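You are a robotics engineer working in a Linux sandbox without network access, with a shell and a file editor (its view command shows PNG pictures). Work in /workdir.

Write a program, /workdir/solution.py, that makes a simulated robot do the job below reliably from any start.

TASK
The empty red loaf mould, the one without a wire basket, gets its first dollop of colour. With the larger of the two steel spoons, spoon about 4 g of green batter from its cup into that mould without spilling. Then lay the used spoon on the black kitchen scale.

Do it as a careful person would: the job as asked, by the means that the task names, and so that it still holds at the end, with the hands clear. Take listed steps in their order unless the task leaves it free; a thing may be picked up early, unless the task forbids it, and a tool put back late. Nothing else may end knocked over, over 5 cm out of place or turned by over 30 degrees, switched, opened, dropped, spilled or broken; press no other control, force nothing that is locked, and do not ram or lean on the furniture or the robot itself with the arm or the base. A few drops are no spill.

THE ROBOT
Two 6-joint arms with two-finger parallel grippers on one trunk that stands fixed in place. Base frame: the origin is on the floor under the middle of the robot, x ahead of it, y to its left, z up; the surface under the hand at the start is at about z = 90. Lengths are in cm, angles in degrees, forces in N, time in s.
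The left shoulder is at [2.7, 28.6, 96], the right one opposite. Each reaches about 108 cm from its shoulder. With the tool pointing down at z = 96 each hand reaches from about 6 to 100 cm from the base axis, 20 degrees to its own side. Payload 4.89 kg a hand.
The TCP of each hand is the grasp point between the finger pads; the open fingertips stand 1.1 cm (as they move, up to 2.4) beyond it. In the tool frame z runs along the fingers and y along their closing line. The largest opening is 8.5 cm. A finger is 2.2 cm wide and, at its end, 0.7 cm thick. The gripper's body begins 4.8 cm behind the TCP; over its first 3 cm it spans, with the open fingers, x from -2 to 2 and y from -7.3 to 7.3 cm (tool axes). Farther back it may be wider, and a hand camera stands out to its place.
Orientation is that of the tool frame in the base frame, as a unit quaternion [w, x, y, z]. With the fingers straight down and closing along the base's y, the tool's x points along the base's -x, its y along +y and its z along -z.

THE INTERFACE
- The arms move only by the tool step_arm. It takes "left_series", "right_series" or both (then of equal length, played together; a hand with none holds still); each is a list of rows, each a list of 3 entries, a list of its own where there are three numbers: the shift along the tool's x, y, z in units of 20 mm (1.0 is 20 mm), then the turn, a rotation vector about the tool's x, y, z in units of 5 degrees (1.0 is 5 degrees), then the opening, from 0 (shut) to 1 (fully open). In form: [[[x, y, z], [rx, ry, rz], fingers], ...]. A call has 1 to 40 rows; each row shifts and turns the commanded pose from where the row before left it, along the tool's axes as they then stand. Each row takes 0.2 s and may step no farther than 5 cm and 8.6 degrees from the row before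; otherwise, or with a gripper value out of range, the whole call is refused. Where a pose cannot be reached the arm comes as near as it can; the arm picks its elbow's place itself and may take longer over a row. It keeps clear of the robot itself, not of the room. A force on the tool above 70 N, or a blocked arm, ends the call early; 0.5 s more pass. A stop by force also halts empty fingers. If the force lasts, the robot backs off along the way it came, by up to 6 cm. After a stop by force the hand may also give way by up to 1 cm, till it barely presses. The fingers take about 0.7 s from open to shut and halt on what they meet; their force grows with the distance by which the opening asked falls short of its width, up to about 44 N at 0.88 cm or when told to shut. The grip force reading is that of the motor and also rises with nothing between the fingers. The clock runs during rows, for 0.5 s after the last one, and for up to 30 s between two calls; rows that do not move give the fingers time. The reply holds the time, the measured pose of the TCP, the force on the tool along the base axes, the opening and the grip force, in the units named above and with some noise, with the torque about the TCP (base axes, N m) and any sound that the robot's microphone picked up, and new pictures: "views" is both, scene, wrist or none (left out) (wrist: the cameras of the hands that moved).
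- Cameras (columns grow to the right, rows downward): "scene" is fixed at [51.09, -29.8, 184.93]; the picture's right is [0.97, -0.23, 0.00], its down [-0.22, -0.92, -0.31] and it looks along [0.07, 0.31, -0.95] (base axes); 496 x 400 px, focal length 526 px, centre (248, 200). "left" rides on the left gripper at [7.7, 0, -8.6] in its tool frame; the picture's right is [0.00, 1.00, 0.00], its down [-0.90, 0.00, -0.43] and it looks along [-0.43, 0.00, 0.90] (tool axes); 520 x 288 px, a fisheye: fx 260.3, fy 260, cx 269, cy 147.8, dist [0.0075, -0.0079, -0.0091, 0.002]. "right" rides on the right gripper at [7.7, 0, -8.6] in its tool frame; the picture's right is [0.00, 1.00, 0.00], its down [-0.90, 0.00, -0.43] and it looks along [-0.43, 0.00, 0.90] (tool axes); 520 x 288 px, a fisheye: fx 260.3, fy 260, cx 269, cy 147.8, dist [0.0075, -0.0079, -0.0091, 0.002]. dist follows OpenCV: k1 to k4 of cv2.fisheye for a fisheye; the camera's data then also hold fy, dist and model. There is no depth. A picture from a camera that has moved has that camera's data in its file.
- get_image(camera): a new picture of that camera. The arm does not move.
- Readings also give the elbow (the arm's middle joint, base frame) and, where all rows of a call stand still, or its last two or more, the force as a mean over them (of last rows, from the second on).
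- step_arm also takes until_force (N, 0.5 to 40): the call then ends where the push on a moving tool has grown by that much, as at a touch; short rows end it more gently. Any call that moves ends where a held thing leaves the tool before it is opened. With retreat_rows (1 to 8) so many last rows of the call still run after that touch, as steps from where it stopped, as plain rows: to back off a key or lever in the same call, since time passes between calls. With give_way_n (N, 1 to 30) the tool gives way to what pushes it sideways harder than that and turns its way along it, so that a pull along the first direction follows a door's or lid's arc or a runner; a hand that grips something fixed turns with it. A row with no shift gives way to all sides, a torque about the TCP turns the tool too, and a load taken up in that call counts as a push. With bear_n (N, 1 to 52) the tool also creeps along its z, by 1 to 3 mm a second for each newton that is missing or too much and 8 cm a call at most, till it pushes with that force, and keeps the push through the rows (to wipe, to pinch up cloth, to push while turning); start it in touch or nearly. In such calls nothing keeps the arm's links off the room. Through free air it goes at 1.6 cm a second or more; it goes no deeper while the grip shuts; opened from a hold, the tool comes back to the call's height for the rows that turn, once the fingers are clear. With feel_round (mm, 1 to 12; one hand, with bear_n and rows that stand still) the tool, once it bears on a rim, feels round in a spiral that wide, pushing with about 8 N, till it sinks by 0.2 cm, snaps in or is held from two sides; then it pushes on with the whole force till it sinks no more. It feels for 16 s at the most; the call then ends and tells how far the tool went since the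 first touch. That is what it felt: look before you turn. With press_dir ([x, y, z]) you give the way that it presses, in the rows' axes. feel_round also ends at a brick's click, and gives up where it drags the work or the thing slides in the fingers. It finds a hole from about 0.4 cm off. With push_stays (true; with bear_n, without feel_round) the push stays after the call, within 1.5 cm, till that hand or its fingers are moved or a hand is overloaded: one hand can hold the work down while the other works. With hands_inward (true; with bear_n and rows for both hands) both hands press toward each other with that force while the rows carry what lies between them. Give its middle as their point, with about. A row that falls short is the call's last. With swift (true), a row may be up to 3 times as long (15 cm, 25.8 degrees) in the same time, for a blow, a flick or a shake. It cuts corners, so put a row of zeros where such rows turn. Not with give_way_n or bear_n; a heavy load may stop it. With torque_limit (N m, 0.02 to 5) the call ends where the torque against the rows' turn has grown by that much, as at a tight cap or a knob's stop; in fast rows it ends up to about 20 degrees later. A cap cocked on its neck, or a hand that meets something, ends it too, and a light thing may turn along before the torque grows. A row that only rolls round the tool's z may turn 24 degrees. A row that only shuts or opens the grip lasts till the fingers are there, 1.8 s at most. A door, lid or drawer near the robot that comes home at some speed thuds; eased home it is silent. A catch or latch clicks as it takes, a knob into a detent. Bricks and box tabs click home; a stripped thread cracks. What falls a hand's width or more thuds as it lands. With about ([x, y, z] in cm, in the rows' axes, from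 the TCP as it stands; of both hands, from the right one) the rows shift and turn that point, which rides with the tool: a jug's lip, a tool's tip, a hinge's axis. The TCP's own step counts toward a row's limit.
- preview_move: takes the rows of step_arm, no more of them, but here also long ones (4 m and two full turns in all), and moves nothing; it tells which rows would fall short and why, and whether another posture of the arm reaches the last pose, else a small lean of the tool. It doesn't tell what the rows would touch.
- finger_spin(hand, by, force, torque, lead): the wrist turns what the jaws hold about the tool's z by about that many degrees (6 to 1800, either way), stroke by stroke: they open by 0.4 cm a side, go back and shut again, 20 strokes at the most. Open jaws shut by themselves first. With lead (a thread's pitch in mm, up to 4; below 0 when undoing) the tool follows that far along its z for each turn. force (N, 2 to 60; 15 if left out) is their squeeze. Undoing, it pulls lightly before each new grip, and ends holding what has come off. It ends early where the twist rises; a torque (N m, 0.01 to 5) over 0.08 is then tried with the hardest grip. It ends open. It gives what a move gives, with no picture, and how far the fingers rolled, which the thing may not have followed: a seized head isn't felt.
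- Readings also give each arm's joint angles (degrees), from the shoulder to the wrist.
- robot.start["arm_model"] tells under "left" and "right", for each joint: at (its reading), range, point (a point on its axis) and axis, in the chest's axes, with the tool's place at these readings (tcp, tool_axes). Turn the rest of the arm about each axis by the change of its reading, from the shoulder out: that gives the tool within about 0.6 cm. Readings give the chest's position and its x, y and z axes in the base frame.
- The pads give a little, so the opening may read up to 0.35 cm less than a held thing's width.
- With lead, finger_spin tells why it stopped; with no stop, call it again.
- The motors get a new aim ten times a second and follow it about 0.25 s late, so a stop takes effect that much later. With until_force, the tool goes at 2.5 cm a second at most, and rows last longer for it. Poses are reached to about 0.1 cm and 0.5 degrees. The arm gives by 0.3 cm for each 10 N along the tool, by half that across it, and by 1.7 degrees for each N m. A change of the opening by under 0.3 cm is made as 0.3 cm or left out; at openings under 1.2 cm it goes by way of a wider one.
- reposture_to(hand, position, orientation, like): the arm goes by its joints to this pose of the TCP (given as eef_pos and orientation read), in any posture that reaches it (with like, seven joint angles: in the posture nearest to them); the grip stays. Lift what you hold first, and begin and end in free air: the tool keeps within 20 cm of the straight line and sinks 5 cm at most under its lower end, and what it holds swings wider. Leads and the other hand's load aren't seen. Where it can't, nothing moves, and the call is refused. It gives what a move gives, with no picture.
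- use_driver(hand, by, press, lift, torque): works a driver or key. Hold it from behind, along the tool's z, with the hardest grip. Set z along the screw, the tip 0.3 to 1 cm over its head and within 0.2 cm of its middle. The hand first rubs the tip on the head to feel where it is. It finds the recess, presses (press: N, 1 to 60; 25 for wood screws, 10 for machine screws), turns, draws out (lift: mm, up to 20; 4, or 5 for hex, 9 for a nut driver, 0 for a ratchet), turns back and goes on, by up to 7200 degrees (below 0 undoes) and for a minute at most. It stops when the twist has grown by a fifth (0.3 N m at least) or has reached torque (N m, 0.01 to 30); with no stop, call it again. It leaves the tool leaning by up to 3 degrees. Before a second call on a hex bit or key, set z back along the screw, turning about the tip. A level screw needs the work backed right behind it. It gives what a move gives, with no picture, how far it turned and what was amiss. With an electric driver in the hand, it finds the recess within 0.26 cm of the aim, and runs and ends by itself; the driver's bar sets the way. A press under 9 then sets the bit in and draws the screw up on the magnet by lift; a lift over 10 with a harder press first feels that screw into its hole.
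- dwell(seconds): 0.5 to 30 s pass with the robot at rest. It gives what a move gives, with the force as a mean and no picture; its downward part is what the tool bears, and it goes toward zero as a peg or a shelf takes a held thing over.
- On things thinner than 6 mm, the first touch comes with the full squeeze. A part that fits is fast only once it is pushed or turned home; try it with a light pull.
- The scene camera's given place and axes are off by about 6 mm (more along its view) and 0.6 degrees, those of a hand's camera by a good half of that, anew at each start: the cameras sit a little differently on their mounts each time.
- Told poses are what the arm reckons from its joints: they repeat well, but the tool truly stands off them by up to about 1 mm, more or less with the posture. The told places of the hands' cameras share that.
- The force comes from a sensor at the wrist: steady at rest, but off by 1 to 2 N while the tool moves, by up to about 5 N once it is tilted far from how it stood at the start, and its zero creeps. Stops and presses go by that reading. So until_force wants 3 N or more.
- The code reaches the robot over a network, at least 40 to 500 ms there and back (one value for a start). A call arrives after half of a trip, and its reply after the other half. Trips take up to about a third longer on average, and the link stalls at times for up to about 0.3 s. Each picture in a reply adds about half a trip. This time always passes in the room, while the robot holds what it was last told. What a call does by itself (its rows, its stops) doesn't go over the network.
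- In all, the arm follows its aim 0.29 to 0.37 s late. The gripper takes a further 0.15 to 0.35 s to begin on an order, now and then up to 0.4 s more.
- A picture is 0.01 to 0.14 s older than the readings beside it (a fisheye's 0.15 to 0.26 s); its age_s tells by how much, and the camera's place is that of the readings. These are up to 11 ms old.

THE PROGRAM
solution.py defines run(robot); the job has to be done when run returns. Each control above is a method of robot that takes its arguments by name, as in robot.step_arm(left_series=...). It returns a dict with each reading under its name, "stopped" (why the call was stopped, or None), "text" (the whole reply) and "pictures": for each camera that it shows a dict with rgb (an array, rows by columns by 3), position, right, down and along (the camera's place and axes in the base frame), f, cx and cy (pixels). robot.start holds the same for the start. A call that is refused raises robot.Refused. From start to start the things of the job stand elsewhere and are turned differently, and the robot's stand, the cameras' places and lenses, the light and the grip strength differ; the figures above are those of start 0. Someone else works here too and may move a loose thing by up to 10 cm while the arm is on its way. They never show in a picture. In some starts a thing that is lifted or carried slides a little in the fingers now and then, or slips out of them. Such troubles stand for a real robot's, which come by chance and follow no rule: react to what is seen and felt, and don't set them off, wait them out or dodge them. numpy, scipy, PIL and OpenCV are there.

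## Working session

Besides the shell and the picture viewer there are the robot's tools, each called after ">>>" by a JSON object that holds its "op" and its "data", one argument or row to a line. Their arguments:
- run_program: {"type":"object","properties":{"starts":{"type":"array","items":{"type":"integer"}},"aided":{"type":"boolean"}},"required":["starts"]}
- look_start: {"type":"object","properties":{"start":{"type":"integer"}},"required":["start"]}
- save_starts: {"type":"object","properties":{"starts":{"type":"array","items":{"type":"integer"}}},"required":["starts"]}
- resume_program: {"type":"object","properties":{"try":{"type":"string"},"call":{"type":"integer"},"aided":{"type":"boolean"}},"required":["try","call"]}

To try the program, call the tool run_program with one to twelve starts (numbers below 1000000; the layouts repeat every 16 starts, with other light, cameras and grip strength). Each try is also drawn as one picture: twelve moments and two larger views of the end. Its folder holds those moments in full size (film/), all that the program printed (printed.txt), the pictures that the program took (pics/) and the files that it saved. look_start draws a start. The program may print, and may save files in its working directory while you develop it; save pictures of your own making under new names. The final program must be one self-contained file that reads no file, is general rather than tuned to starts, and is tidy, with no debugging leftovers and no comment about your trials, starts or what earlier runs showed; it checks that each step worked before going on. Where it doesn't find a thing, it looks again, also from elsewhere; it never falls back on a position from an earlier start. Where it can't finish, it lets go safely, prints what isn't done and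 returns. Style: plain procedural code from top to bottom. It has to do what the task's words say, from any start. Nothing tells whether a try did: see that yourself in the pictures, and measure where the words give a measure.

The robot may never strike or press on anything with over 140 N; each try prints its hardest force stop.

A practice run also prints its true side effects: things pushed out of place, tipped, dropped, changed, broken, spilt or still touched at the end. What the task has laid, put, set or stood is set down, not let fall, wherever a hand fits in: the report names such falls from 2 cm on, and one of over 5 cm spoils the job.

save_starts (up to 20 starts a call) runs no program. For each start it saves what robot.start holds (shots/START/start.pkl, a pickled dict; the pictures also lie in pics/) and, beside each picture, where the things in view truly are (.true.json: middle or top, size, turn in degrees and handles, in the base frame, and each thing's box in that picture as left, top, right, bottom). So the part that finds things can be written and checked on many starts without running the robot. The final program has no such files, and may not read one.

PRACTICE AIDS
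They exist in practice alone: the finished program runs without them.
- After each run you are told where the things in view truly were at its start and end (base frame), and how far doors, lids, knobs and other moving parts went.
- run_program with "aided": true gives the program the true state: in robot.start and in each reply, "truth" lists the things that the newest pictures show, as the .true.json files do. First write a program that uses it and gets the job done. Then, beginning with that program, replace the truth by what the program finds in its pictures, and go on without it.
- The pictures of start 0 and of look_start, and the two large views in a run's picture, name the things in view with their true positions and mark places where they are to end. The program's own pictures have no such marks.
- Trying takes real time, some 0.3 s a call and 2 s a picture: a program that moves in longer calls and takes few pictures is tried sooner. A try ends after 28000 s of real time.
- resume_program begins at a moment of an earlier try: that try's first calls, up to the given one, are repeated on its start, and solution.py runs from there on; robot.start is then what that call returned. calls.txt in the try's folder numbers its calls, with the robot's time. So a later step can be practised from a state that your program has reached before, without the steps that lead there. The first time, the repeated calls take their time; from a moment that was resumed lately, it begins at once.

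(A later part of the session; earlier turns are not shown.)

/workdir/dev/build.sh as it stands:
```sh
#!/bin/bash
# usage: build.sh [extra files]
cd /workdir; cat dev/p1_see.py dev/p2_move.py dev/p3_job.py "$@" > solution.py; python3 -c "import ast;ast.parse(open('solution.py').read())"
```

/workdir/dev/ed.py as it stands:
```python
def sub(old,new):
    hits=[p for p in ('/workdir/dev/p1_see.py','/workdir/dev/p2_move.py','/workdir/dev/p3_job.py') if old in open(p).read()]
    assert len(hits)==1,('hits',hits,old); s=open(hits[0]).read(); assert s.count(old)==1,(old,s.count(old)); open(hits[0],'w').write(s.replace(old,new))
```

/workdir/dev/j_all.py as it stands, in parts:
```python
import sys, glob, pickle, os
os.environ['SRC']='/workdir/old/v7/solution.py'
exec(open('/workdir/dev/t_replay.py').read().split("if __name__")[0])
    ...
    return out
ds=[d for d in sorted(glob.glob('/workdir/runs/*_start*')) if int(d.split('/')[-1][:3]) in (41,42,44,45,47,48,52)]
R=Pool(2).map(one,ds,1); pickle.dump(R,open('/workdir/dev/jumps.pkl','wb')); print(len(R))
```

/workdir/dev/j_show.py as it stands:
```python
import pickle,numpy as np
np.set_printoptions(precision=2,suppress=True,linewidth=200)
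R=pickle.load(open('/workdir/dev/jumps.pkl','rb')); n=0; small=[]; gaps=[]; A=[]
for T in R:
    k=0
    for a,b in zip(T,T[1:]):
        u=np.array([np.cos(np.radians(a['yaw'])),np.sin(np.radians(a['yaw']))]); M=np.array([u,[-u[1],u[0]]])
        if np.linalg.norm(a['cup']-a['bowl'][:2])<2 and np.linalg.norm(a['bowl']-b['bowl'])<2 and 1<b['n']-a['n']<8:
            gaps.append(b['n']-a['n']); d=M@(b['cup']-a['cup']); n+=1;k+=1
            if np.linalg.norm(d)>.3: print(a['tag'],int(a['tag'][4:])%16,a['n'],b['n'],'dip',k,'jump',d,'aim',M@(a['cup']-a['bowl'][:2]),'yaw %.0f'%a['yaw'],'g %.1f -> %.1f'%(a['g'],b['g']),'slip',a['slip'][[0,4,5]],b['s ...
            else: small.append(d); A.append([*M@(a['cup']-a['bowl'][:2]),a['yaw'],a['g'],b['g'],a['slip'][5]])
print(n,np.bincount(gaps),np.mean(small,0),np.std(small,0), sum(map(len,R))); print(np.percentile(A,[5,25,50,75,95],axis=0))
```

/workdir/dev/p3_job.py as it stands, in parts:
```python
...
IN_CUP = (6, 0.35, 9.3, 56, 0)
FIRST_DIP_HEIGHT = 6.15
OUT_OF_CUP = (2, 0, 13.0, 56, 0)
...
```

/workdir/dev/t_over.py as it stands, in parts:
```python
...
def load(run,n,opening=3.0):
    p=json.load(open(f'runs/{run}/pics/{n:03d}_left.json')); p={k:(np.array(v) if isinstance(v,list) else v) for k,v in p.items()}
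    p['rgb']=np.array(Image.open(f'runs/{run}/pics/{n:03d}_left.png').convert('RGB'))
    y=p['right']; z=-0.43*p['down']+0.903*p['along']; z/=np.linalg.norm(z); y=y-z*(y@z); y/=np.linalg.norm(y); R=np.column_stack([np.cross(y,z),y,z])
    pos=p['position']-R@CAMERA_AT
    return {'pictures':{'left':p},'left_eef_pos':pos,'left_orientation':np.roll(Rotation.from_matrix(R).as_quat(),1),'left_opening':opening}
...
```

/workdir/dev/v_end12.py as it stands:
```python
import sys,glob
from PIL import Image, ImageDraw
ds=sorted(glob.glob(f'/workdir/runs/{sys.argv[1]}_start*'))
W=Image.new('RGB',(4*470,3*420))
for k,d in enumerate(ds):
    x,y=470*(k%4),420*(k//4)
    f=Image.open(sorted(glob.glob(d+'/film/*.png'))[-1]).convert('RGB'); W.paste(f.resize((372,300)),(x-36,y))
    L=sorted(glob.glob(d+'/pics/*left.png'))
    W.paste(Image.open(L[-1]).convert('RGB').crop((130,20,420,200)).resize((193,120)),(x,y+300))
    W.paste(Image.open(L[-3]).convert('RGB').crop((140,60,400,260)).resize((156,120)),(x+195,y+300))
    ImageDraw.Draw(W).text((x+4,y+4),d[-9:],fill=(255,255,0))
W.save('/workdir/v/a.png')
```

View /workdir/v/a.png

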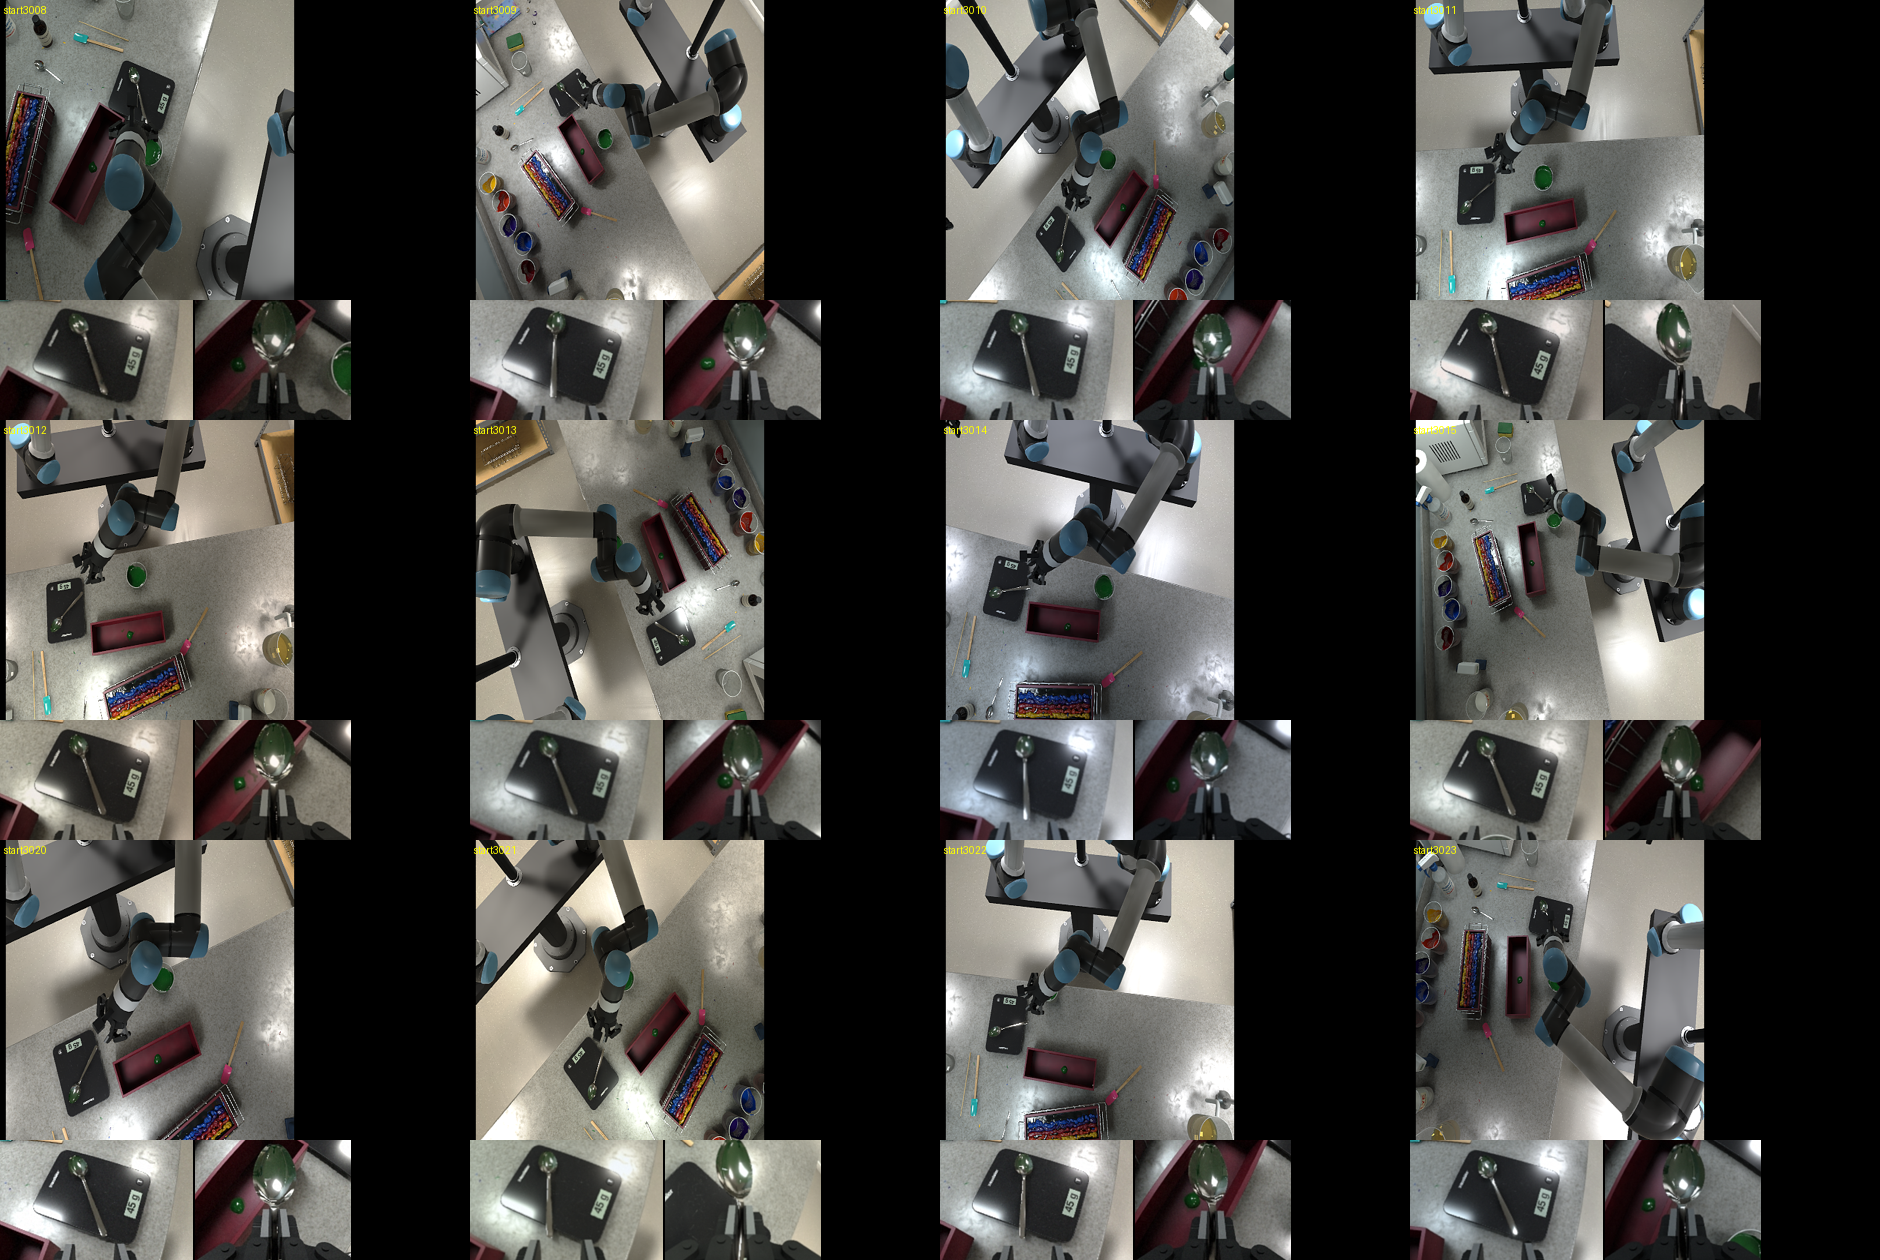

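```bash
cd /workdir; sed -i "s/in (41,42,44,45,47,48,52)/in map(int,sys.argv[1:])/; s#old/v7/solution.py#old/v8/solution.py#" dev/j_all.py; cp dev/jumps.pkl dev/jumps_old.pkl; time OMP_NUM_THREADS=1 python3 dev/j_all.py 57; python3 dev/j_show.py; cat > dev/j_loads.py <<'EOF'
import pickle,numpy as np
R=pickle.load(open('/workdir/dev/jumps.pkl','rb'))
first=[];n=[]
for T in R:
    L=[]
    for a,b in zip(T,T[1:]):
        if np.linalg.norm(a['cup']-a['bowl'][:2])<2 and np.linalg.norm(a['bowl']-b['bowl'])<2 and 1<b['n']-a['n']<8: L.append(round(b['g'],1))
    if L: print(T[0]['tag'],int(T[0]['tag'][4:])%16,L); first.append(L[0]); n.append(len(L))
print(np.percentile(first,[0,5,25,50,75,95,100]),np.mean(n))
EOF
python3 dev/j_loads.py; cat dev/z5.py | head -50; grep -l -i "gram\| g " runs/055_*/printed.txt; cat runs/055_start2005/printed.txt | head -20
```

```text
12
20 [ 0  0  4  1 13  2] [ 0.   -0.01] [0.03 0.04] 32
[[   0.49   -0.39 -111.65    0.      3.07    0.  ]
 [   0.67   -0.26 -108.44    0.      3.49    0.  ]
 [   0.7    -0.11 -100.03    0.      3.68    0.  ]
 [   0.81    0.    -95.11    3.29    3.97   12.77]
 [   1.      0.19  -92.56    4.66    4.66   17.66]]
057/3008 0 [3.9]
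057/3009 1 [4.0]
057/3010 2 [3.3, 3.3, 4.5]
057/3011 3 [3.7]
057/3012 4 [3.6]
057/3013 5 [4.8, 4.7, 4.0]
057/3014 6 [3.7]
057/3015 7 [4.0]
057/3020 12 [3.6]
057/3021 13 [3.7]
057/3022 14 [3.5, 3.5, 4.1]
057/3023 15 [3.1, 3.1, 3.6]
[3.1   3.21  3.575 3.7   3.925 4.36  4.8  ] 1.6666666666666667


# ---- calibration: five loads on to the scale
def ways_to_pour_scale(rig):
    scale = rig["places"][SCALE["name"]]
    for rise in (1.8, 3.3, 4.8):
        for turn in (0, 10, -10, 18):
            yield standing([scale[0] + 2, scale[1] + 2, working_yaw(rig, scale) + turn], COUNTER + rise), [OVER_MOULD, *POUR, OVER_MOULD]
def run(robot):
    rig = set_up(robot); total = []
    for thing in (SCALE, MOULD, CUP): locate(rig, thing)
    for attempt in range(4):
        try:
            take_spoon(rig); break
        except Setback as s:
            print(s); back_off(rig)
    try:
        for i in range(5):
            rig["leeway"] = 0.9
            scoop(rig); g = measure_load(rig)
            path = plan_stroke(rig, ways_to_pour_scale(rig)); travel(rig, path[0]); move(rig, path, look=True); measure_hold(rig)
            total.append(g); print("poured %.2f left %.1f sum %.2f" % (g, measure_load(rig), sum(total)), "slip", rig["slip"].round(1), "t", rig["now"]["t"])
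            robot.get_image(camera="scene")
    except Setback as s:
        print(s)
runs/055_start2005/printed.txt
runs/055_start2007/printed.txt
runs/055_start2019/printed.txt
the spoon has slipped out of the fingers
the spoon has slipped out of the fingers
The spoon holds about 3.6 g of batter.
Traceback (most recent call last):
  File "solution.py", line 968, in run
    path = plan_stroke(rig, ways_to_pour_scale(rig)); travel(rig, path[0]); move(rig, path, look=True); measure_hold(rig)
  File "solution.py", line 757, in plan_stroke
    raise Unfinished("the arm has no room to work with the spoon")
<run_path>.Unfinished: the arm has no room to work with the spoon
real	0m21.923s
user	0m39.672s
sys	0m0.982s
```

```bash
cd /workdir/dev; python3 - <<'EOF'
exec(open('ed.py').read())
sub('FIRST_DIP_HEIGHT = 6.15','FIRST_DIP_HEIGHT = 6.05')
EOF
cd ..; dev/build.sh; diff solution.py old/v8/solution.py; mkdir -p old/v9; cp dev/p1_see.py dev/p2_move.py dev/p3_job.py solution.py old/v9/; python3 -m pyflakes solution.py 2>&1 | head; grep -n "open(\|truth\|pickle\|import " solution.py
```

```text
734c734
< FIRST_DIP_HEIGHT = 6.05
---
> FIRST_DIP_HEIGHT = 6.15
python3.13: No module named pyflakes
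6:from itertools import islice, product
8:import cv2
9:import numpy as np
10:from scipy import fft
11:from scipy.spatial.transform import Rotation
```

>>> {"op": "run_program", "data": {
  "starts": [3016,3017,3018,3019,3024,3025,3026,3027,3036,3037,3038,3039]
}}

```text
start 3016: the program ran to its end; ended at 145 s after 50 calls; force stops 0; side effects: none; picture: runs/058_start3016/film.png
truly, at the start (base frame, cm): spoon middle [94.1, 46.2, 90.9], turned 22.0 degrees; cup of green batter middle [65.6, 8.0, 95.0], turned 17.0 degrees; empty loaf mould middle [85.0, 5.0, 94.7], turned -90.0 degrees; kitchen scale pan top [76.8, -27.0, 91.8], turned -90.0 degrees; kitchen scale tare button middle [66.4, -32.5, 91.9], slid to -0.0 (shut 0.0, open 0.2); kitchen scale middle [75.0, -27.0, 90.9], turned -90.0 degrees
truly, at the end (base frame, cm): spoon middle [76.0, -25.8, 92.7], turned -49.0 degrees; cup of green batter middle [65.6, 8.0, 95.0], turned 17.0 degrees; empty loaf mould middle [85.0, 5.0, 94.7], turned -90.0 degrees; kitchen scale pan top [76.8, -27.0, 91.8], turned -90.0 degrees; kitchen scale middle [75.0, -27.0, 90.9], turned -90.0 degrees; kitchen scale tare button middle [66.4, -32.5, 91.9], slid to -0.0 (shut 0.0, open 0.2); wire basket middle [106.4, 5.2, 95.7], turned -79.0 degrees; rainbow soap loaf middle [106.5, 5.0, 95.2]; loaf mould middle [106.5, 5.0, 95.3], turned -79.0 degrees
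truly, parts that move: kitchen scale tare button slides from 0 (shut) to 2 (open) mm: -0 at the start, -0 to -0 on the way, -0 at the end; dial turns from 0 (shut) to 355 (open) degrees: 0 at the start, 0 to 0 on the way, 0 at the end; top left drawer unit drawer slides from 0 (shut) to 475 (open) mm: 0 at the start, 0 to 0 on the way, 0 at the end; castor oil pump slides from 0 (shut) to 22 (open) mm: -0 at the start, -0 to -0 on the way, -0 at the end
Setback: the spoon is no longer where it was seen
The spoon holds about 4.2 g of batter.
The batter is in the mould and the spoon lies on the scale.

start 3017: the program ran to its end; ended at 104 s after 31 calls; force stops 0; side effects: none; picture: runs/058_start3017/film.png
truly, at the start (base frame, cm): spoon middle [69.1, 53.1, 90.9], turned -42.0 degrees; cup of green batter middle [60.9, -0.4, 95.0], turned 20.0 degrees; empty loaf mould middle [80.0, 5.0, 94.7], turned -90.0 degrees; kitchen scale pan top [71.8, -27.0, 91.8], turned -90.0 degrees; kitchen scale tare button middle [61.4, -32.5, 91.9], slid to -0.0 (shut 0.0, open 0.2); kitchen scale middle [70.0, -27.0, 90.9], turned -90.0 degrees
truly, at the end (base frame, cm): spoon middle [70.9, -25.7, 92.7], turned -50.0 degrees; cup of green batter middle [60.9, -0.4, 95.0], turned 20.0 degrees; empty loaf mould middle [80.0, 5.0, 94.7], turned -90.0 degrees; kitchen scale pan top [71.8, -27.0, 91.8], turned -90.0 degrees; kitchen scale middle [70.0, -27.0, 90.9], turned -90.0 degrees; kitchen scale tare button middle [61.4, -32.5, 91.9], slid to -0.0 (shut 0.0, open 0.2); wire basket middle [101.4, 5.2, 95.7], turned -79.0 degrees; rainbow soap loaf middle [101.5, 5.0, 95.2]; loaf mould middle [101.5, 5.0, 95.3], turned -79.0 degrees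; teal spatula spoon middle [93.0, -37.5, 90.4], turned 6.0 degrees
truly, parts that move: kitchen scale tare button slides from 0 (shut) to 2 (open) mm: -0 at the start, -0 to -0 on the way, -0 at the end; top left drawer unit drawer slides from 0 (shut) to 475 (open) mm: 0 at the start, 0 to 0 on the way, 0 at the end; dial turns from 0 (shut) to 355 (open) degrees: 0 at the start, 0 to 0 on the way, 0 at the end; second left drawer unit drawer slides from 0 (shut) to 475 (open) mm: 0 at the start, 0 to 0 on the way, 0 at the end
The spoon holds about 3.8 g of batter.
The batter is in the mould and the spoon lies on the scale.

start 3018: the program ran to its end; ended at 177 s after 69 calls; force stops 0; side effects: none; picture: runs/058_start3018/film.png
truly, at the start (base frame, cm): spoon middle [77.1, 56.3, 90.9], turned -177.0 degrees; cup of green batter middle [56.0, 5.0, 95.0], turned 93.0 degrees; empty loaf mould middle [80.9, 6.6, 94.7], turned 87.0 degrees; kitchen scale pan top [71.8, -22.0, 91.8], turned -90.0 degrees; kitchen scale tare button middle [61.4, -27.5, 91.9], slid to -0.0 (shut 0.0, open 0.2); kitchen scale middle [70.0, -22.0, 90.9], turned -90.0 degrees; pink spatula spoon middle [86.2, 35.8, 90.4], turned -47.0 degrees; key of the stick blender middle [84.5, 81.0, 120.8], slid to -0.0 (shut 0.0, open 0.3)
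truly, at the end (base frame, cm): spoon middle [71.0, -20.6, 92.7], turned -60.0 degrees; cup of green batter middle [56.0, 5.0, 95.0], turned 93.0 degrees; empty loaf mould middle [80.9, 6.6, 94.7], turned 87.0 degrees; kitchen scale pan top [71.8, -22.0, 91.8], turned -90.0 degrees; kitchen scale middle [70.0, -22.0, 90.9], turned -90.0 degrees; kitchen scale tare button middle [61.4, -27.5, 91.9], slid to -0.0 (shut 0.0, open 0.2); wire basket middle [101.4, 10.2, 95.7], turned -79.0 degrees; rainbow soap loaf middle [101.5, 10.0, 95.2]; loaf mould middle [101.5, 10.0, 95.3], turned -79.0 degrees
truly, parts that move: kitchen scale tare button slides from 0 (shut) to 2 (open) mm: -0 at the start, -0 to -0 on the way, -0 at the end; key of the stick blender slides from 0 (shut) to 3 (open) mm: -0 at the start, -0 to -0 on the way, -0 at the end; top left drawer unit drawer slides from 0 (shut) to 475 (open) mm: 0 at the start, 0 to 0 on the way, 0 at the end; dial turns from 0 (shut) to 355 (open) degrees: 0 at the start, 0 to 0 on the way, 0 at the end; second left drawer unit drawer slides from 0 (shut) to 475 (open) mm: 0 at the start, 0 to 0 on the way, 0 at the end; emulsifying disc turns from 0 (shut) to 360 (open) degrees: 0 at the start, 0 to 0 on the way, 0 at the end
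Setback: the spoon is no longer where it was seen
Setback: the spoon has slipped out of the fingers
The spoon holds about 3.9 g of batter.
The batter is in the mould and the spoon lies on the scale.

start 3019: the program ran to its end; ended at 147 s after 45 calls; force stops 0; side effects: none; picture: runs/058_start3019/film.png
truly, at the start (base frame, cm): spoon middle [59.3, 22.3, 90.9], turned 88.0 degrees; cup of green batter middle [69.6, 15.5, 95.0], turned 94.0 degrees; empty loaf mould middle [82.5, 2.4, 94.7], turned 95.0 degrees; kitchen scale pan top [76.8, -27.0, 91.8], turned -90.0 degrees; kitchen scale tare button middle [66.4, -32.5, 91.9], slid to -0.0 (shut 0.0, open 0.2)
truly, at the end (base frame, cm): spoon middle [76.1, -26.0, 92.7], turned -48.0 degrees; cup of green batter middle [69.6, 15.5, 95.0], turned 94.0 degrees; empty loaf mould middle [82.5, 2.4, 94.7], turned 95.0 degrees; kitchen scale pan top [76.8, -27.0, 91.8], turned -90.0 degrees; kitchen scale middle [75.0, -27.0, 90.9], turned -90.0 degrees; kitchen scale tare button middle [66.4, -32.5, 91.9], slid to -0.0 (shut 0.0, open 0.2); wire basket middle [106.4, 5.2, 95.7], turned -79.0 degrees; rainbow soap loaf middle [106.5, 4.9, 95.2]; loaf mould middle [106.5, 5.0, 95.3], turned -79.0 degrees
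truly, parts that move: kitchen scale tare button slides from 0 (shut) to 2 (open) mm: -0 at the start, -0 to -0 on the way, -0 at the end; left bench cupboard door turns from 0 (shut) to 108 (open) degrees: 0 at the start, 0 to 0 on the way, 0 at the end
The spoon holds about 4.3 g of batter.
The batter is in the mould and the spoon lies on the scale.

start 3024: the program ran to its end; ended at 195 s after 70 calls; force stops 0; side effects: none; picture: runs/058_start3024/film.png
truly, at the start (base frame, cm): spoon middle [58.9, 10.6, 90.9], turned 74.0 degrees; cup of green batter middle [60.5, -10.1, 95.0], turned 85.0 degrees; empty loaf mould middle [78.4, -0.5, 94.7], turned -98.0 degrees; kitchen scale pan top [71.8, -27.0, 91.8], turned -90.0 degrees; kitchen scale tare button middle [61.4, -32.5, 91.9], slid to -0.0 (shut 0.0, open 0.2); kitchen scale middle [70.0, -27.0, 90.9], turned -90.0 degrees; pink spatula spoon middle [86.2, 30.8, 90.4], turned -47.0 degrees
truly, at the end (base frame, cm): spoon middle [70.9, -25.6, 92.7], turned -50.0 degrees; cup of green batter middle [60.5, -10.1, 95.0], turned 85.0 degrees; empty loaf mould middle [78.4, -0.5, 94.7], turned -98.0 degrees; kitchen scale pan top [71.8, -27.0, 91.8], turned -90.0 degrees; kitchen scale middle [70.0, -27.0, 90.9], turned -90.0 degrees; kitchen scale tare button middle [61.4, -32.5, 91.9], slid to -0.0 (shut 0.0, open 0.2); wire basket middle [101.4, 5.2, 95.7], turned -79.0 degrees; rainbow soap loaf middle [101.5, 4.9, 95.2]; loaf mould middle [101.5, 5.0, 95.3], turned -79.0 degrees
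truly, parts that move: kitchen scale tare button slides from 0 (shut) to 2 (open) mm: -0 at the start, -0 to -0 on the way, -0 at the end
Setback: the spoon has slipped out of the fingers
The spoon holds about 4.5 g of batter.
The batter is in the mould and the spoon lies on the scale.

start 3025: the program ran to its end; ended at 156 s after 55 calls; force stops 0; side effects: none; picture: runs/058_start3025/film.png
truly, at the start (base frame, cm): spoon middle [78.7, 62.1, 90.9], turned -85.0 degrees; cup of green batter middle [70.3, 10.9, 95.0], turned -167.0 degrees; empty loaf mould middle [83.8, 6.6, 94.7], turned 93.0 degrees; kitchen scale pan top [76.8, -22.0, 91.8], turned -90.0 degrees; kitchen scale tare button middle [66.4, -27.5, 91.9], slid to -0.0 (shut 0.0, open 0.2); kitchen scale middle [75.0, -22.0, 90.9], turned -90.0 degrees
truly, at the end (base frame, cm): spoon middle [76.5, -20.8, 92.7], turned -70.0 degrees; cup of green batter middle [70.3, 10.9, 95.0], turned -166.0 degrees; empty loaf mould middle [83.8, 6.6, 94.7], turned 93.0 degrees; kitchen scale pan top [76.8, -22.0, 91.8], turned -90.0 degrees; kitchen scale middle [75.0, -22.0, 90.9], turned -90.0 degrees; kitchen scale tare button middle [66.4, -27.5, 91.9], slid to -0.0 (shut 0.0, open 0.2); lid middle [65.0, -90.5, 110.6], turned -110.0 degrees; wire basket middle [106.4, 10.2, 95.7], turned -79.0 degrees; rainbow soap loaf middle [106.5, 10.0, 95.2]; loaf mould middle [106.5, 10.0, 95.3], turned -79.0 degrees
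truly, parts that move: kitchen scale tare button slides from 0 (shut) to 2 (open) mm: -0 at the start, -0 to -0 on the way, -0 at the end; top left drawer unit drawer slides from 0 (shut) to 475 (open) mm: 0 at the start, 0 to 0 on the way, 0 at the end; dial turns from 0 (shut) to 355 (open) degrees: 0 at the start, 0 to 0 on the way, 0 at the end; second left drawer unit drawer slides from 0 (shut) to 475 (open) mm: 0 at the start, 0 to 0 on the way, 0 at the end
Setback: the spoon is no longer where it was seen
The spoon holds about 4.4 g of batter.
The batter is in the mould and the spoon lies on the scale.

start 3026: the program ran to its end; ended at 139 s after 48 calls; force stops 0; side effects: none; picture: runs/058_start3026/film.png
truly, at the start (base frame, cm): spoon middle [61.0, 44.5, 90.9], turned 16.0 degrees; cup of green batter middle [65.8, 7.6, 95.0], turned -41.0 degrees; empty loaf mould middle [84.1, -1.3, 94.7], turned 93.0 degrees; kitchen scale pan top [71.8, -32.0, 91.8], turned -90.0 degrees; kitchen scale tare button middle [61.4, -37.5, 91.9], slid to -0.0 (shut 0.0, open 0.2); pink spatula spoon middle [86.2, 25.8, 90.4], turned -47.0 degrees; kitchen scale middle [70.0, -32.0, 90.9], turned -90.0 degrees
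truly, at the end (base frame, cm): spoon middle [71.4, -30.5, 92.7], turned -60.0 degrees; cup of green batter middle [65.8, 7.6, 95.0], turned -41.0 degrees; empty loaf mould middle [84.1, -1.3, 94.7], turned 93.0 degrees; kitchen scale pan top [71.8, -32.0, 91.8], turned -90.0 degrees; kitchen scale middle [70.0, -32.0, 90.9], turned -90.0 degrees; kitchen scale tare button middle [61.4, -37.5, 91.9], slid to -0.0 (shut 0.0, open 0.2); wire basket middle [101.4, 0.2, 95.7], turned -79.0 degrees; rainbow soap loaf middle [101.5, -0.1, 95.2]; loaf mould middle [101.5, 0.0, 95.3], turned -79.0 degrees; teal spatula spoon middle [93.0, -42.5, 90.4], turned 6.0 degrees
truly, parts that move: kitchen scale tare button slides from 0 (shut) to 2 (open) mm: -0 at the start, -0 to -0 on the way, -0 at the end; top left drawer unit drawer slides from 0 (shut) to 475 (open) mm: 0 at the start, 0 to 0 on the way, 0 at the end; second left drawer unit drawer slides from 0 (shut) to 475 (open) mm: 0 at the start, 0 to 0 on the way, 0 at the end
The spoon holds about 4.5 g of batter.
The batter is in the mould and the spoon lies on the scale.

start 3027: the program ran to its end; ended at 105 s after 37 calls; force stops 0; side effects: none; picture: runs/058_start3027/film.png
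truly, at the start (base frame, cm): spoon middle [79.5, 56.4, 90.9], turned -36.0 degrees; cup of green batter middle [72.0, 10.0, 95.0], turned 122.0 degrees; empty loaf mould middle [86.5, 8.5, 94.7], turned -83.0 degrees; kitchen scale pan top [76.8, -22.0, 91.8], turned -90.0 degrees; kitchen scale tare button middle [66.4, -27.5, 91.9], slid to -0.0 (shut 0.0, open 0.2); kitchen scale middle [75.0, -22.0, 90.9], turned -90.0 degrees
truly, at the end (base frame, cm): spoon middle [75.9, -20.8, 92.7], turned -50.0 degrees; cup of green batter middle [71.3, 6.3, 95.0], turned 121.0 degrees; empty loaf mould middle [86.5, 8.5, 94.7], turned -83.0 degrees; kitchen scale pan top [76.8, -22.0, 91.8], turned -90.0 degrees; kitchen scale middle [75.0, -22.0, 90.9], turned -90.0 degrees; kitchen scale tare button middle [66.4, -27.5, 91.9], slid to -0.0 (shut 0.0, open 0.2); wire basket middle [106.4, 10.2, 95.7], turned -79.0 degrees; rainbow soap loaf middle [106.5, 10.0, 95.2]; loaf mould middle [106.5, 10.0, 95.3], turned -79.0 degrees
truly, parts that move: kitchen scale tare button slides from 0 (shut) to 2 (open) mm: -0 at the start, -0 to -0 on the way, -0 at the end; top left drawer unit drawer slides from 0 (shut) to 475 (open) mm: 0 at the start, 0 to 0 on the way, 0 at the end; dial turns from 0 (shut) to 355 (open) degrees: 0 at the start, 0 to 0 on the way, 0 at the end; second left drawer unit drawer slides from 0 (shut) to 475 (open) mm: 0 at the start, 0 to 0 on the way, 0 at the end
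Setback: the spoon is no longer where it was seen
The spoon holds about 3.8 g of batter.
The batter is in the mould and the spoon lies on the scale.

start 3036: the program ran to its end; ended at 202 s after 68 calls; force stops 0; side effects: none; picture: runs/058_start3036/film.png
truly, at the start (base frame, cm): spoon middle [72.2, 35.8, 90.9], turned 55.0 degrees; cup of green batter middle [61.0, 12.2, 95.0], turned -17.0 degrees; empty loaf mould middle [82.0, 1.7, 94.7], turned 91.0 degrees; kitchen scale pan top [76.8, -27.0, 91.8], turned -90.0 degrees; kitchen scale tare button middle [66.4, -32.5, 91.9], slid to -0.0 (shut 0.0, open 0.2); kitchen scale middle [75.0, -27.0, 90.9], turned -90.0 degrees
truly, at the end (base frame, cm): spoon middle [76.0, -25.8, 92.7], turned -50.0 degrees; cup of green batter middle [61.0, 12.2, 95.0], turned -17.0 degrees; empty loaf mould middle [82.0, 1.7, 94.7], turned 91.0 degrees; kitchen scale pan top [76.8, -27.0, 91.8], turned -90.0 degrees; kitchen scale middle [75.0, -27.0, 90.9], turned -90.0 degrees; kitchen scale tare button middle [66.4, -32.5, 91.9], slid to -0.0 (shut 0.0, open 0.2); wire basket middle [106.4, 5.2, 95.7], turned -79.0 degrees; rainbow soap loaf middle [106.5, 4.9, 95.2]; loaf mould middle [106.5, 5.0, 95.3], turned -79.0 degrees
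truly, parts that move: kitchen scale tare button slides from 0 (shut) to 2 (open) mm: -0 at the start, -0 to -0 on the way, -0 at the end; top left drawer unit drawer slides from 0 (shut) to 475 (open) mm: 0 at the start, 0 to 0 on the way, 0 at the end
Setback: the spoon has slipped out of the fingers
The spoon holds about 3.8 g of batter.
The batter is in the mould and the spoon lies on the scale.

start 3037: the program ran to its end; ended at 89 s after 31 calls; force stops 0; side effects: none; picture: runs/058_start3037/film.png
truly, at the start (base frame, cm): spoon middle [72.0, 46.1, 90.9], turned -38.0 degrees; cup of green batter middle [66.1, 12.1, 95.0], turned -167.0 degrees; empty loaf mould middle [90.0, 10.0, 94.7], turned -90.0 degrees; kitchen scale pan top [81.8, -22.0, 91.8], turned -90.0 degrees; kitchen scale tare button middle [71.4, -27.5, 91.9], slid to -0.0 (shut 0.0, open 0.2); kitchen scale middle [80.0, -22.0, 90.9], turned -90.0 degrees
truly, at the end (base frame, cm): spoon middle [81.6, -20.6, 92.7], turned -70.0 degrees; cup of green batter middle [66.1, 12.1, 95.0], turned -167.0 degrees; empty loaf mould middle [90.0, 10.0, 94.7], turned -90.0 degrees; kitchen scale pan top [81.8, -22.0, 91.8], turned -90.0 degrees; kitchen scale middle [80.0, -22.0, 90.9], turned -90.0 degrees; kitchen scale tare button middle [71.4, -27.5, 91.9], slid to -0.0 (shut 0.0, open 0.2); wire basket middle [111.4, 10.2, 95.7], turned -79.0 degrees
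truly, parts that move: kitchen scale tare button slides from 0 (shut) to 2 (open) mm: -0 at the start, -0 to -0 on the way, -0 at the end; top left drawer unit drawer slides from 0 (shut) to 475 (open) mm: 0 at the start, 0 to 0 on the way, 0 at the end
The spoon holds about 3.8 g of batter.
The batter is in the mould and the spoon lies on the scale.

start 3038: the program ran to its end; ended at 128 s after 44 calls; force stops 0; side effects: none; picture: runs/058_start3038/film.png
truly, at the start (base frame, cm): spoon middle [62.6, 52.8, 90.9], turned 127.0 degrees; cup of green batter middle [61.7, -7.0, 95.0], turned -110.0 degrees; empty loaf mould middle [88.5, 1.7, 94.7], turned -92.0 degrees; kitchen scale pan top [76.8, -27.0, 91.8], turned -90.0 degrees; kitchen scale tare button middle [66.4, -32.5, 91.9], slid to -0.0 (shut 0.0, open 0.2); kitchen scale middle [75.0, -27.0, 90.9], turned -90.0 degrees
truly, at the end (base frame, cm): spoon middle [76.1, -25.8, 92.7], turned -50.0 degrees; cup of green batter middle [61.7, -7.0, 95.0], turned -110.0 degrees; empty loaf mould middle [88.5, 1.7, 94.7], turned -92.0 degrees; kitchen scale pan top [76.8, -27.0, 91.8], turned -90.0 degrees; kitchen scale middle [75.0, -27.0, 90.9], turned -90.0 degrees; kitchen scale tare button middle [66.4, -32.5, 91.9], slid to -0.0 (shut 0.0, open 0.2); wire basket middle [106.4, 5.2, 95.7], turned -79.0 degrees; rainbow soap loaf middle [106.5, 4.9, 95.2]; loaf mould middle [106.5, 5.0, 95.3], turned -79.0 degrees
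truly, parts that move: kitchen scale tare button slides from 0 (shut) to 2 (open) mm: -0 at the start, -0 to -0 on the way, -0 at the end; key of the stick blender slides from 0 (shut) to 3 (open) mm: -0 at the start, -0 to -0 on the way, -0 at the end; top left drawer unit drawer slides from 0 (shut) to 475 (open) mm: 0 at the start, 0 to 0 on the way, 0 at the end; emulsifying disc turns from 0 (shut) to 360 (open) degrees: 0 at the start, 0 to 0 on the way, 0 at the end; second left drawer unit drawer slides from 0 (shut) to 475 (open) mm: 0 at the start, 0 to 0 on the way, 0 at the end; dial turns from 0 (shut) to 355 (open) degrees: 0 at the start, 0 to 0 on the way, 0 at the end
The spoon holds about 4.4 g of batter.
The batter is in the mould and the spoon lies on the scale.

start 3039: the program ran to its end; ended at 141 s after 49 calls; force stops 0; side effects: none; picture: runs/058_start3039/film.png
truly, at the start (base frame, cm): spoon middle [65.5, 34.7, 90.9], turned 40.0 degrees; cup of green batter middle [65.3, -4.5, 95.0], turned 3.0 degrees; empty loaf mould middle [84.8, -2.6, 94.7], turned 103.0 degrees; kitchen scale pan top [76.8, -32.0, 91.8], turned -90.0 degrees; kitchen scale tare button middle [66.4, -37.5, 91.9], slid to -0.0 (shut 0.0, open 0.2); kitchen scale middle [75.0, -32.0, 90.9], turned -90.0 degrees
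truly, at the end (base frame, cm): spoon middle [76.0, -30.6, 92.7], turned -50.0 degrees; cup of green batter middle [65.3, -4.5, 95.0], turned 3.0 degrees; empty loaf mould middle [84.8, -2.6, 94.7], turned 103.0 degrees; kitchen scale pan top [76.8, -32.0, 91.8], turned -90.0 degrees; kitchen scale middle [75.0, -32.0, 90.9], turned -90.0 degrees; kitchen scale tare button middle [66.4, -37.5, 91.9], slid to -0.0 (shut 0.0, open 0.2); wire basket middle [106.4, 0.2, 95.7], turned -79.0 degrees; rainbow soap loaf middle [106.5, -0.1, 95.2]; loaf mould middle [106.5, 0.0, 95.3], turned -79.0 degrees; teal spatula spoon middle [98.0, -42.5, 90.4], turned 6.0 degrees
truly, parts that move: kitchen scale tare button slides from 0 (shut) to 2 (open) mm: -0 at the start, -0 to -0 on the way, -0 at the end
The spoon holds about 3.5 g of batter.
The batter is in the mould and the spoon lies on the scale.
```

```bash
cd /workdir; python3 dev/v_end12.py 058; OMP_NUM_THREADS=1 python3 dev/j_all.py 58; python3 dev/j_show.py; python3 dev/j_loads.py; cut -c1-260 runs/058_start3027/calls.txt; ls runs/058_start3027 runs/058_start3027/pics runs/058_start3027/film
```

```text
12
058/3027 3 30 34 dip 1 jump [ 3.76 -0.29] aim [ 0.87 -0.03] yaw -96 g 0.0 -> 3.8 slip [0. 0. 0.] [0. 0. 0.] cup [71.93  9.95]
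18 [0 0 2 0 9 7] [ 0.02 -0.01] [0.04 0.02] 32
[[   0.69   -0.31 -113.71    0.      3.65  -12.45]
 [   0.78   -0.14 -108.02    0.      3.96    0.  ]
 [   0.92   -0.06  -99.9     0.      4.38    0.  ]
 [   1.03    0.01  -97.7     4.55    4.55    0.  ]
 [   1.16    0.04  -95.73    4.96    4.89    0.31]]
058/3016 8 [4.0]
058/3017 9 [3.8]
058/3018 10 [4.0]
058/3019 11 [4.3]
058/3024 0 [4.8, 4.8, 4.5]
058/3025 1 [4.7, 4.4]
058/3026 2 [4.5, 4.5, 4.4]
058/3027 3 [3.8]
058/3036 12 [3.8]
058/3037 13 [3.7]
058/3038 14 [4.4]
058/3039 15 [5.1, 3.5]
[3.7   3.755 3.8   4.15  4.55  4.935 5.1  ] 1.5
1 3.4 s step_arm
2 3.4 s get_image
3 10.7 s step_arm
4 11.2 s get_image
5 15.8 s step_arm
6 16.4 s get_image
7 18.8 s step_arm
8 19.1 s get_image
9 25.1 s step_arm
10 28.9 s step_arm
11 31.5 s step_arm
12 33.1 s step_arm
13 35.1 s step_arm
14 37.4 s step_arm
15 39.7 s step_arm
16 43.3 s step_arm
17 45.0 s step_arm
18 48.9 s step_arm
19 49.8 s step_arm
20 51.9 s step_arm
21 53.2 s step_arm
22 54.4 s step_arm
23 58.9 s step_arm
24 61.8 s step_arm
25 64.2 s step_arm
26 68.5 s step_arm
27 72.8 s step_arm
28 82.2 s step_arm
29 85.7 s step_arm
30 88.3 s step_arm
31 91.8 s step_arm
32 93.7 s step_arm
33 97.3 s step_arm
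34 98.4 s dwell
35 100.5 s step_arm
36 102.4 s step_arm
37 104.7 s step_arm
runs/058_start3027:
calls.txt
film
film.png
pics
printed.txt
solution.py

runs/058_start3027/film:
00_0s.png
01_11s.png
02_11s.png
03_19s.png
04_32s.png
05_37s.png
06_49s.png
07_54s.png
08_68s.png
09_88s.png
10_94s.png
11_105s.png

runs/058_start3027/pics:
000_left.json
000_left.png
000_right.json
000_right.png
000_scene.json
000_scene.png
002_scene.json
002_scene.png
003_left.json
003_left.png
005_scene.json
005_scene.png
006_left.json
006_left.png
007_scene.json
007_scene.png
008_left.json
008_left.png
009_scene.json
009_scene.png
010_left.json
010_left.png
013_left.json
013_left.png
017_left.json
017_left.png
019_left.json
019_left.png
022_left.json
022_left.png
028_left.json
028_left.png
030_left.json
030_left.png
034_left.json
034_left.png
036_left.json
036_left.png
039_left.json
039_left.png
040_left.json
040_left.png
042_left.json
042_left.png
050_left.json
050_left.png
```

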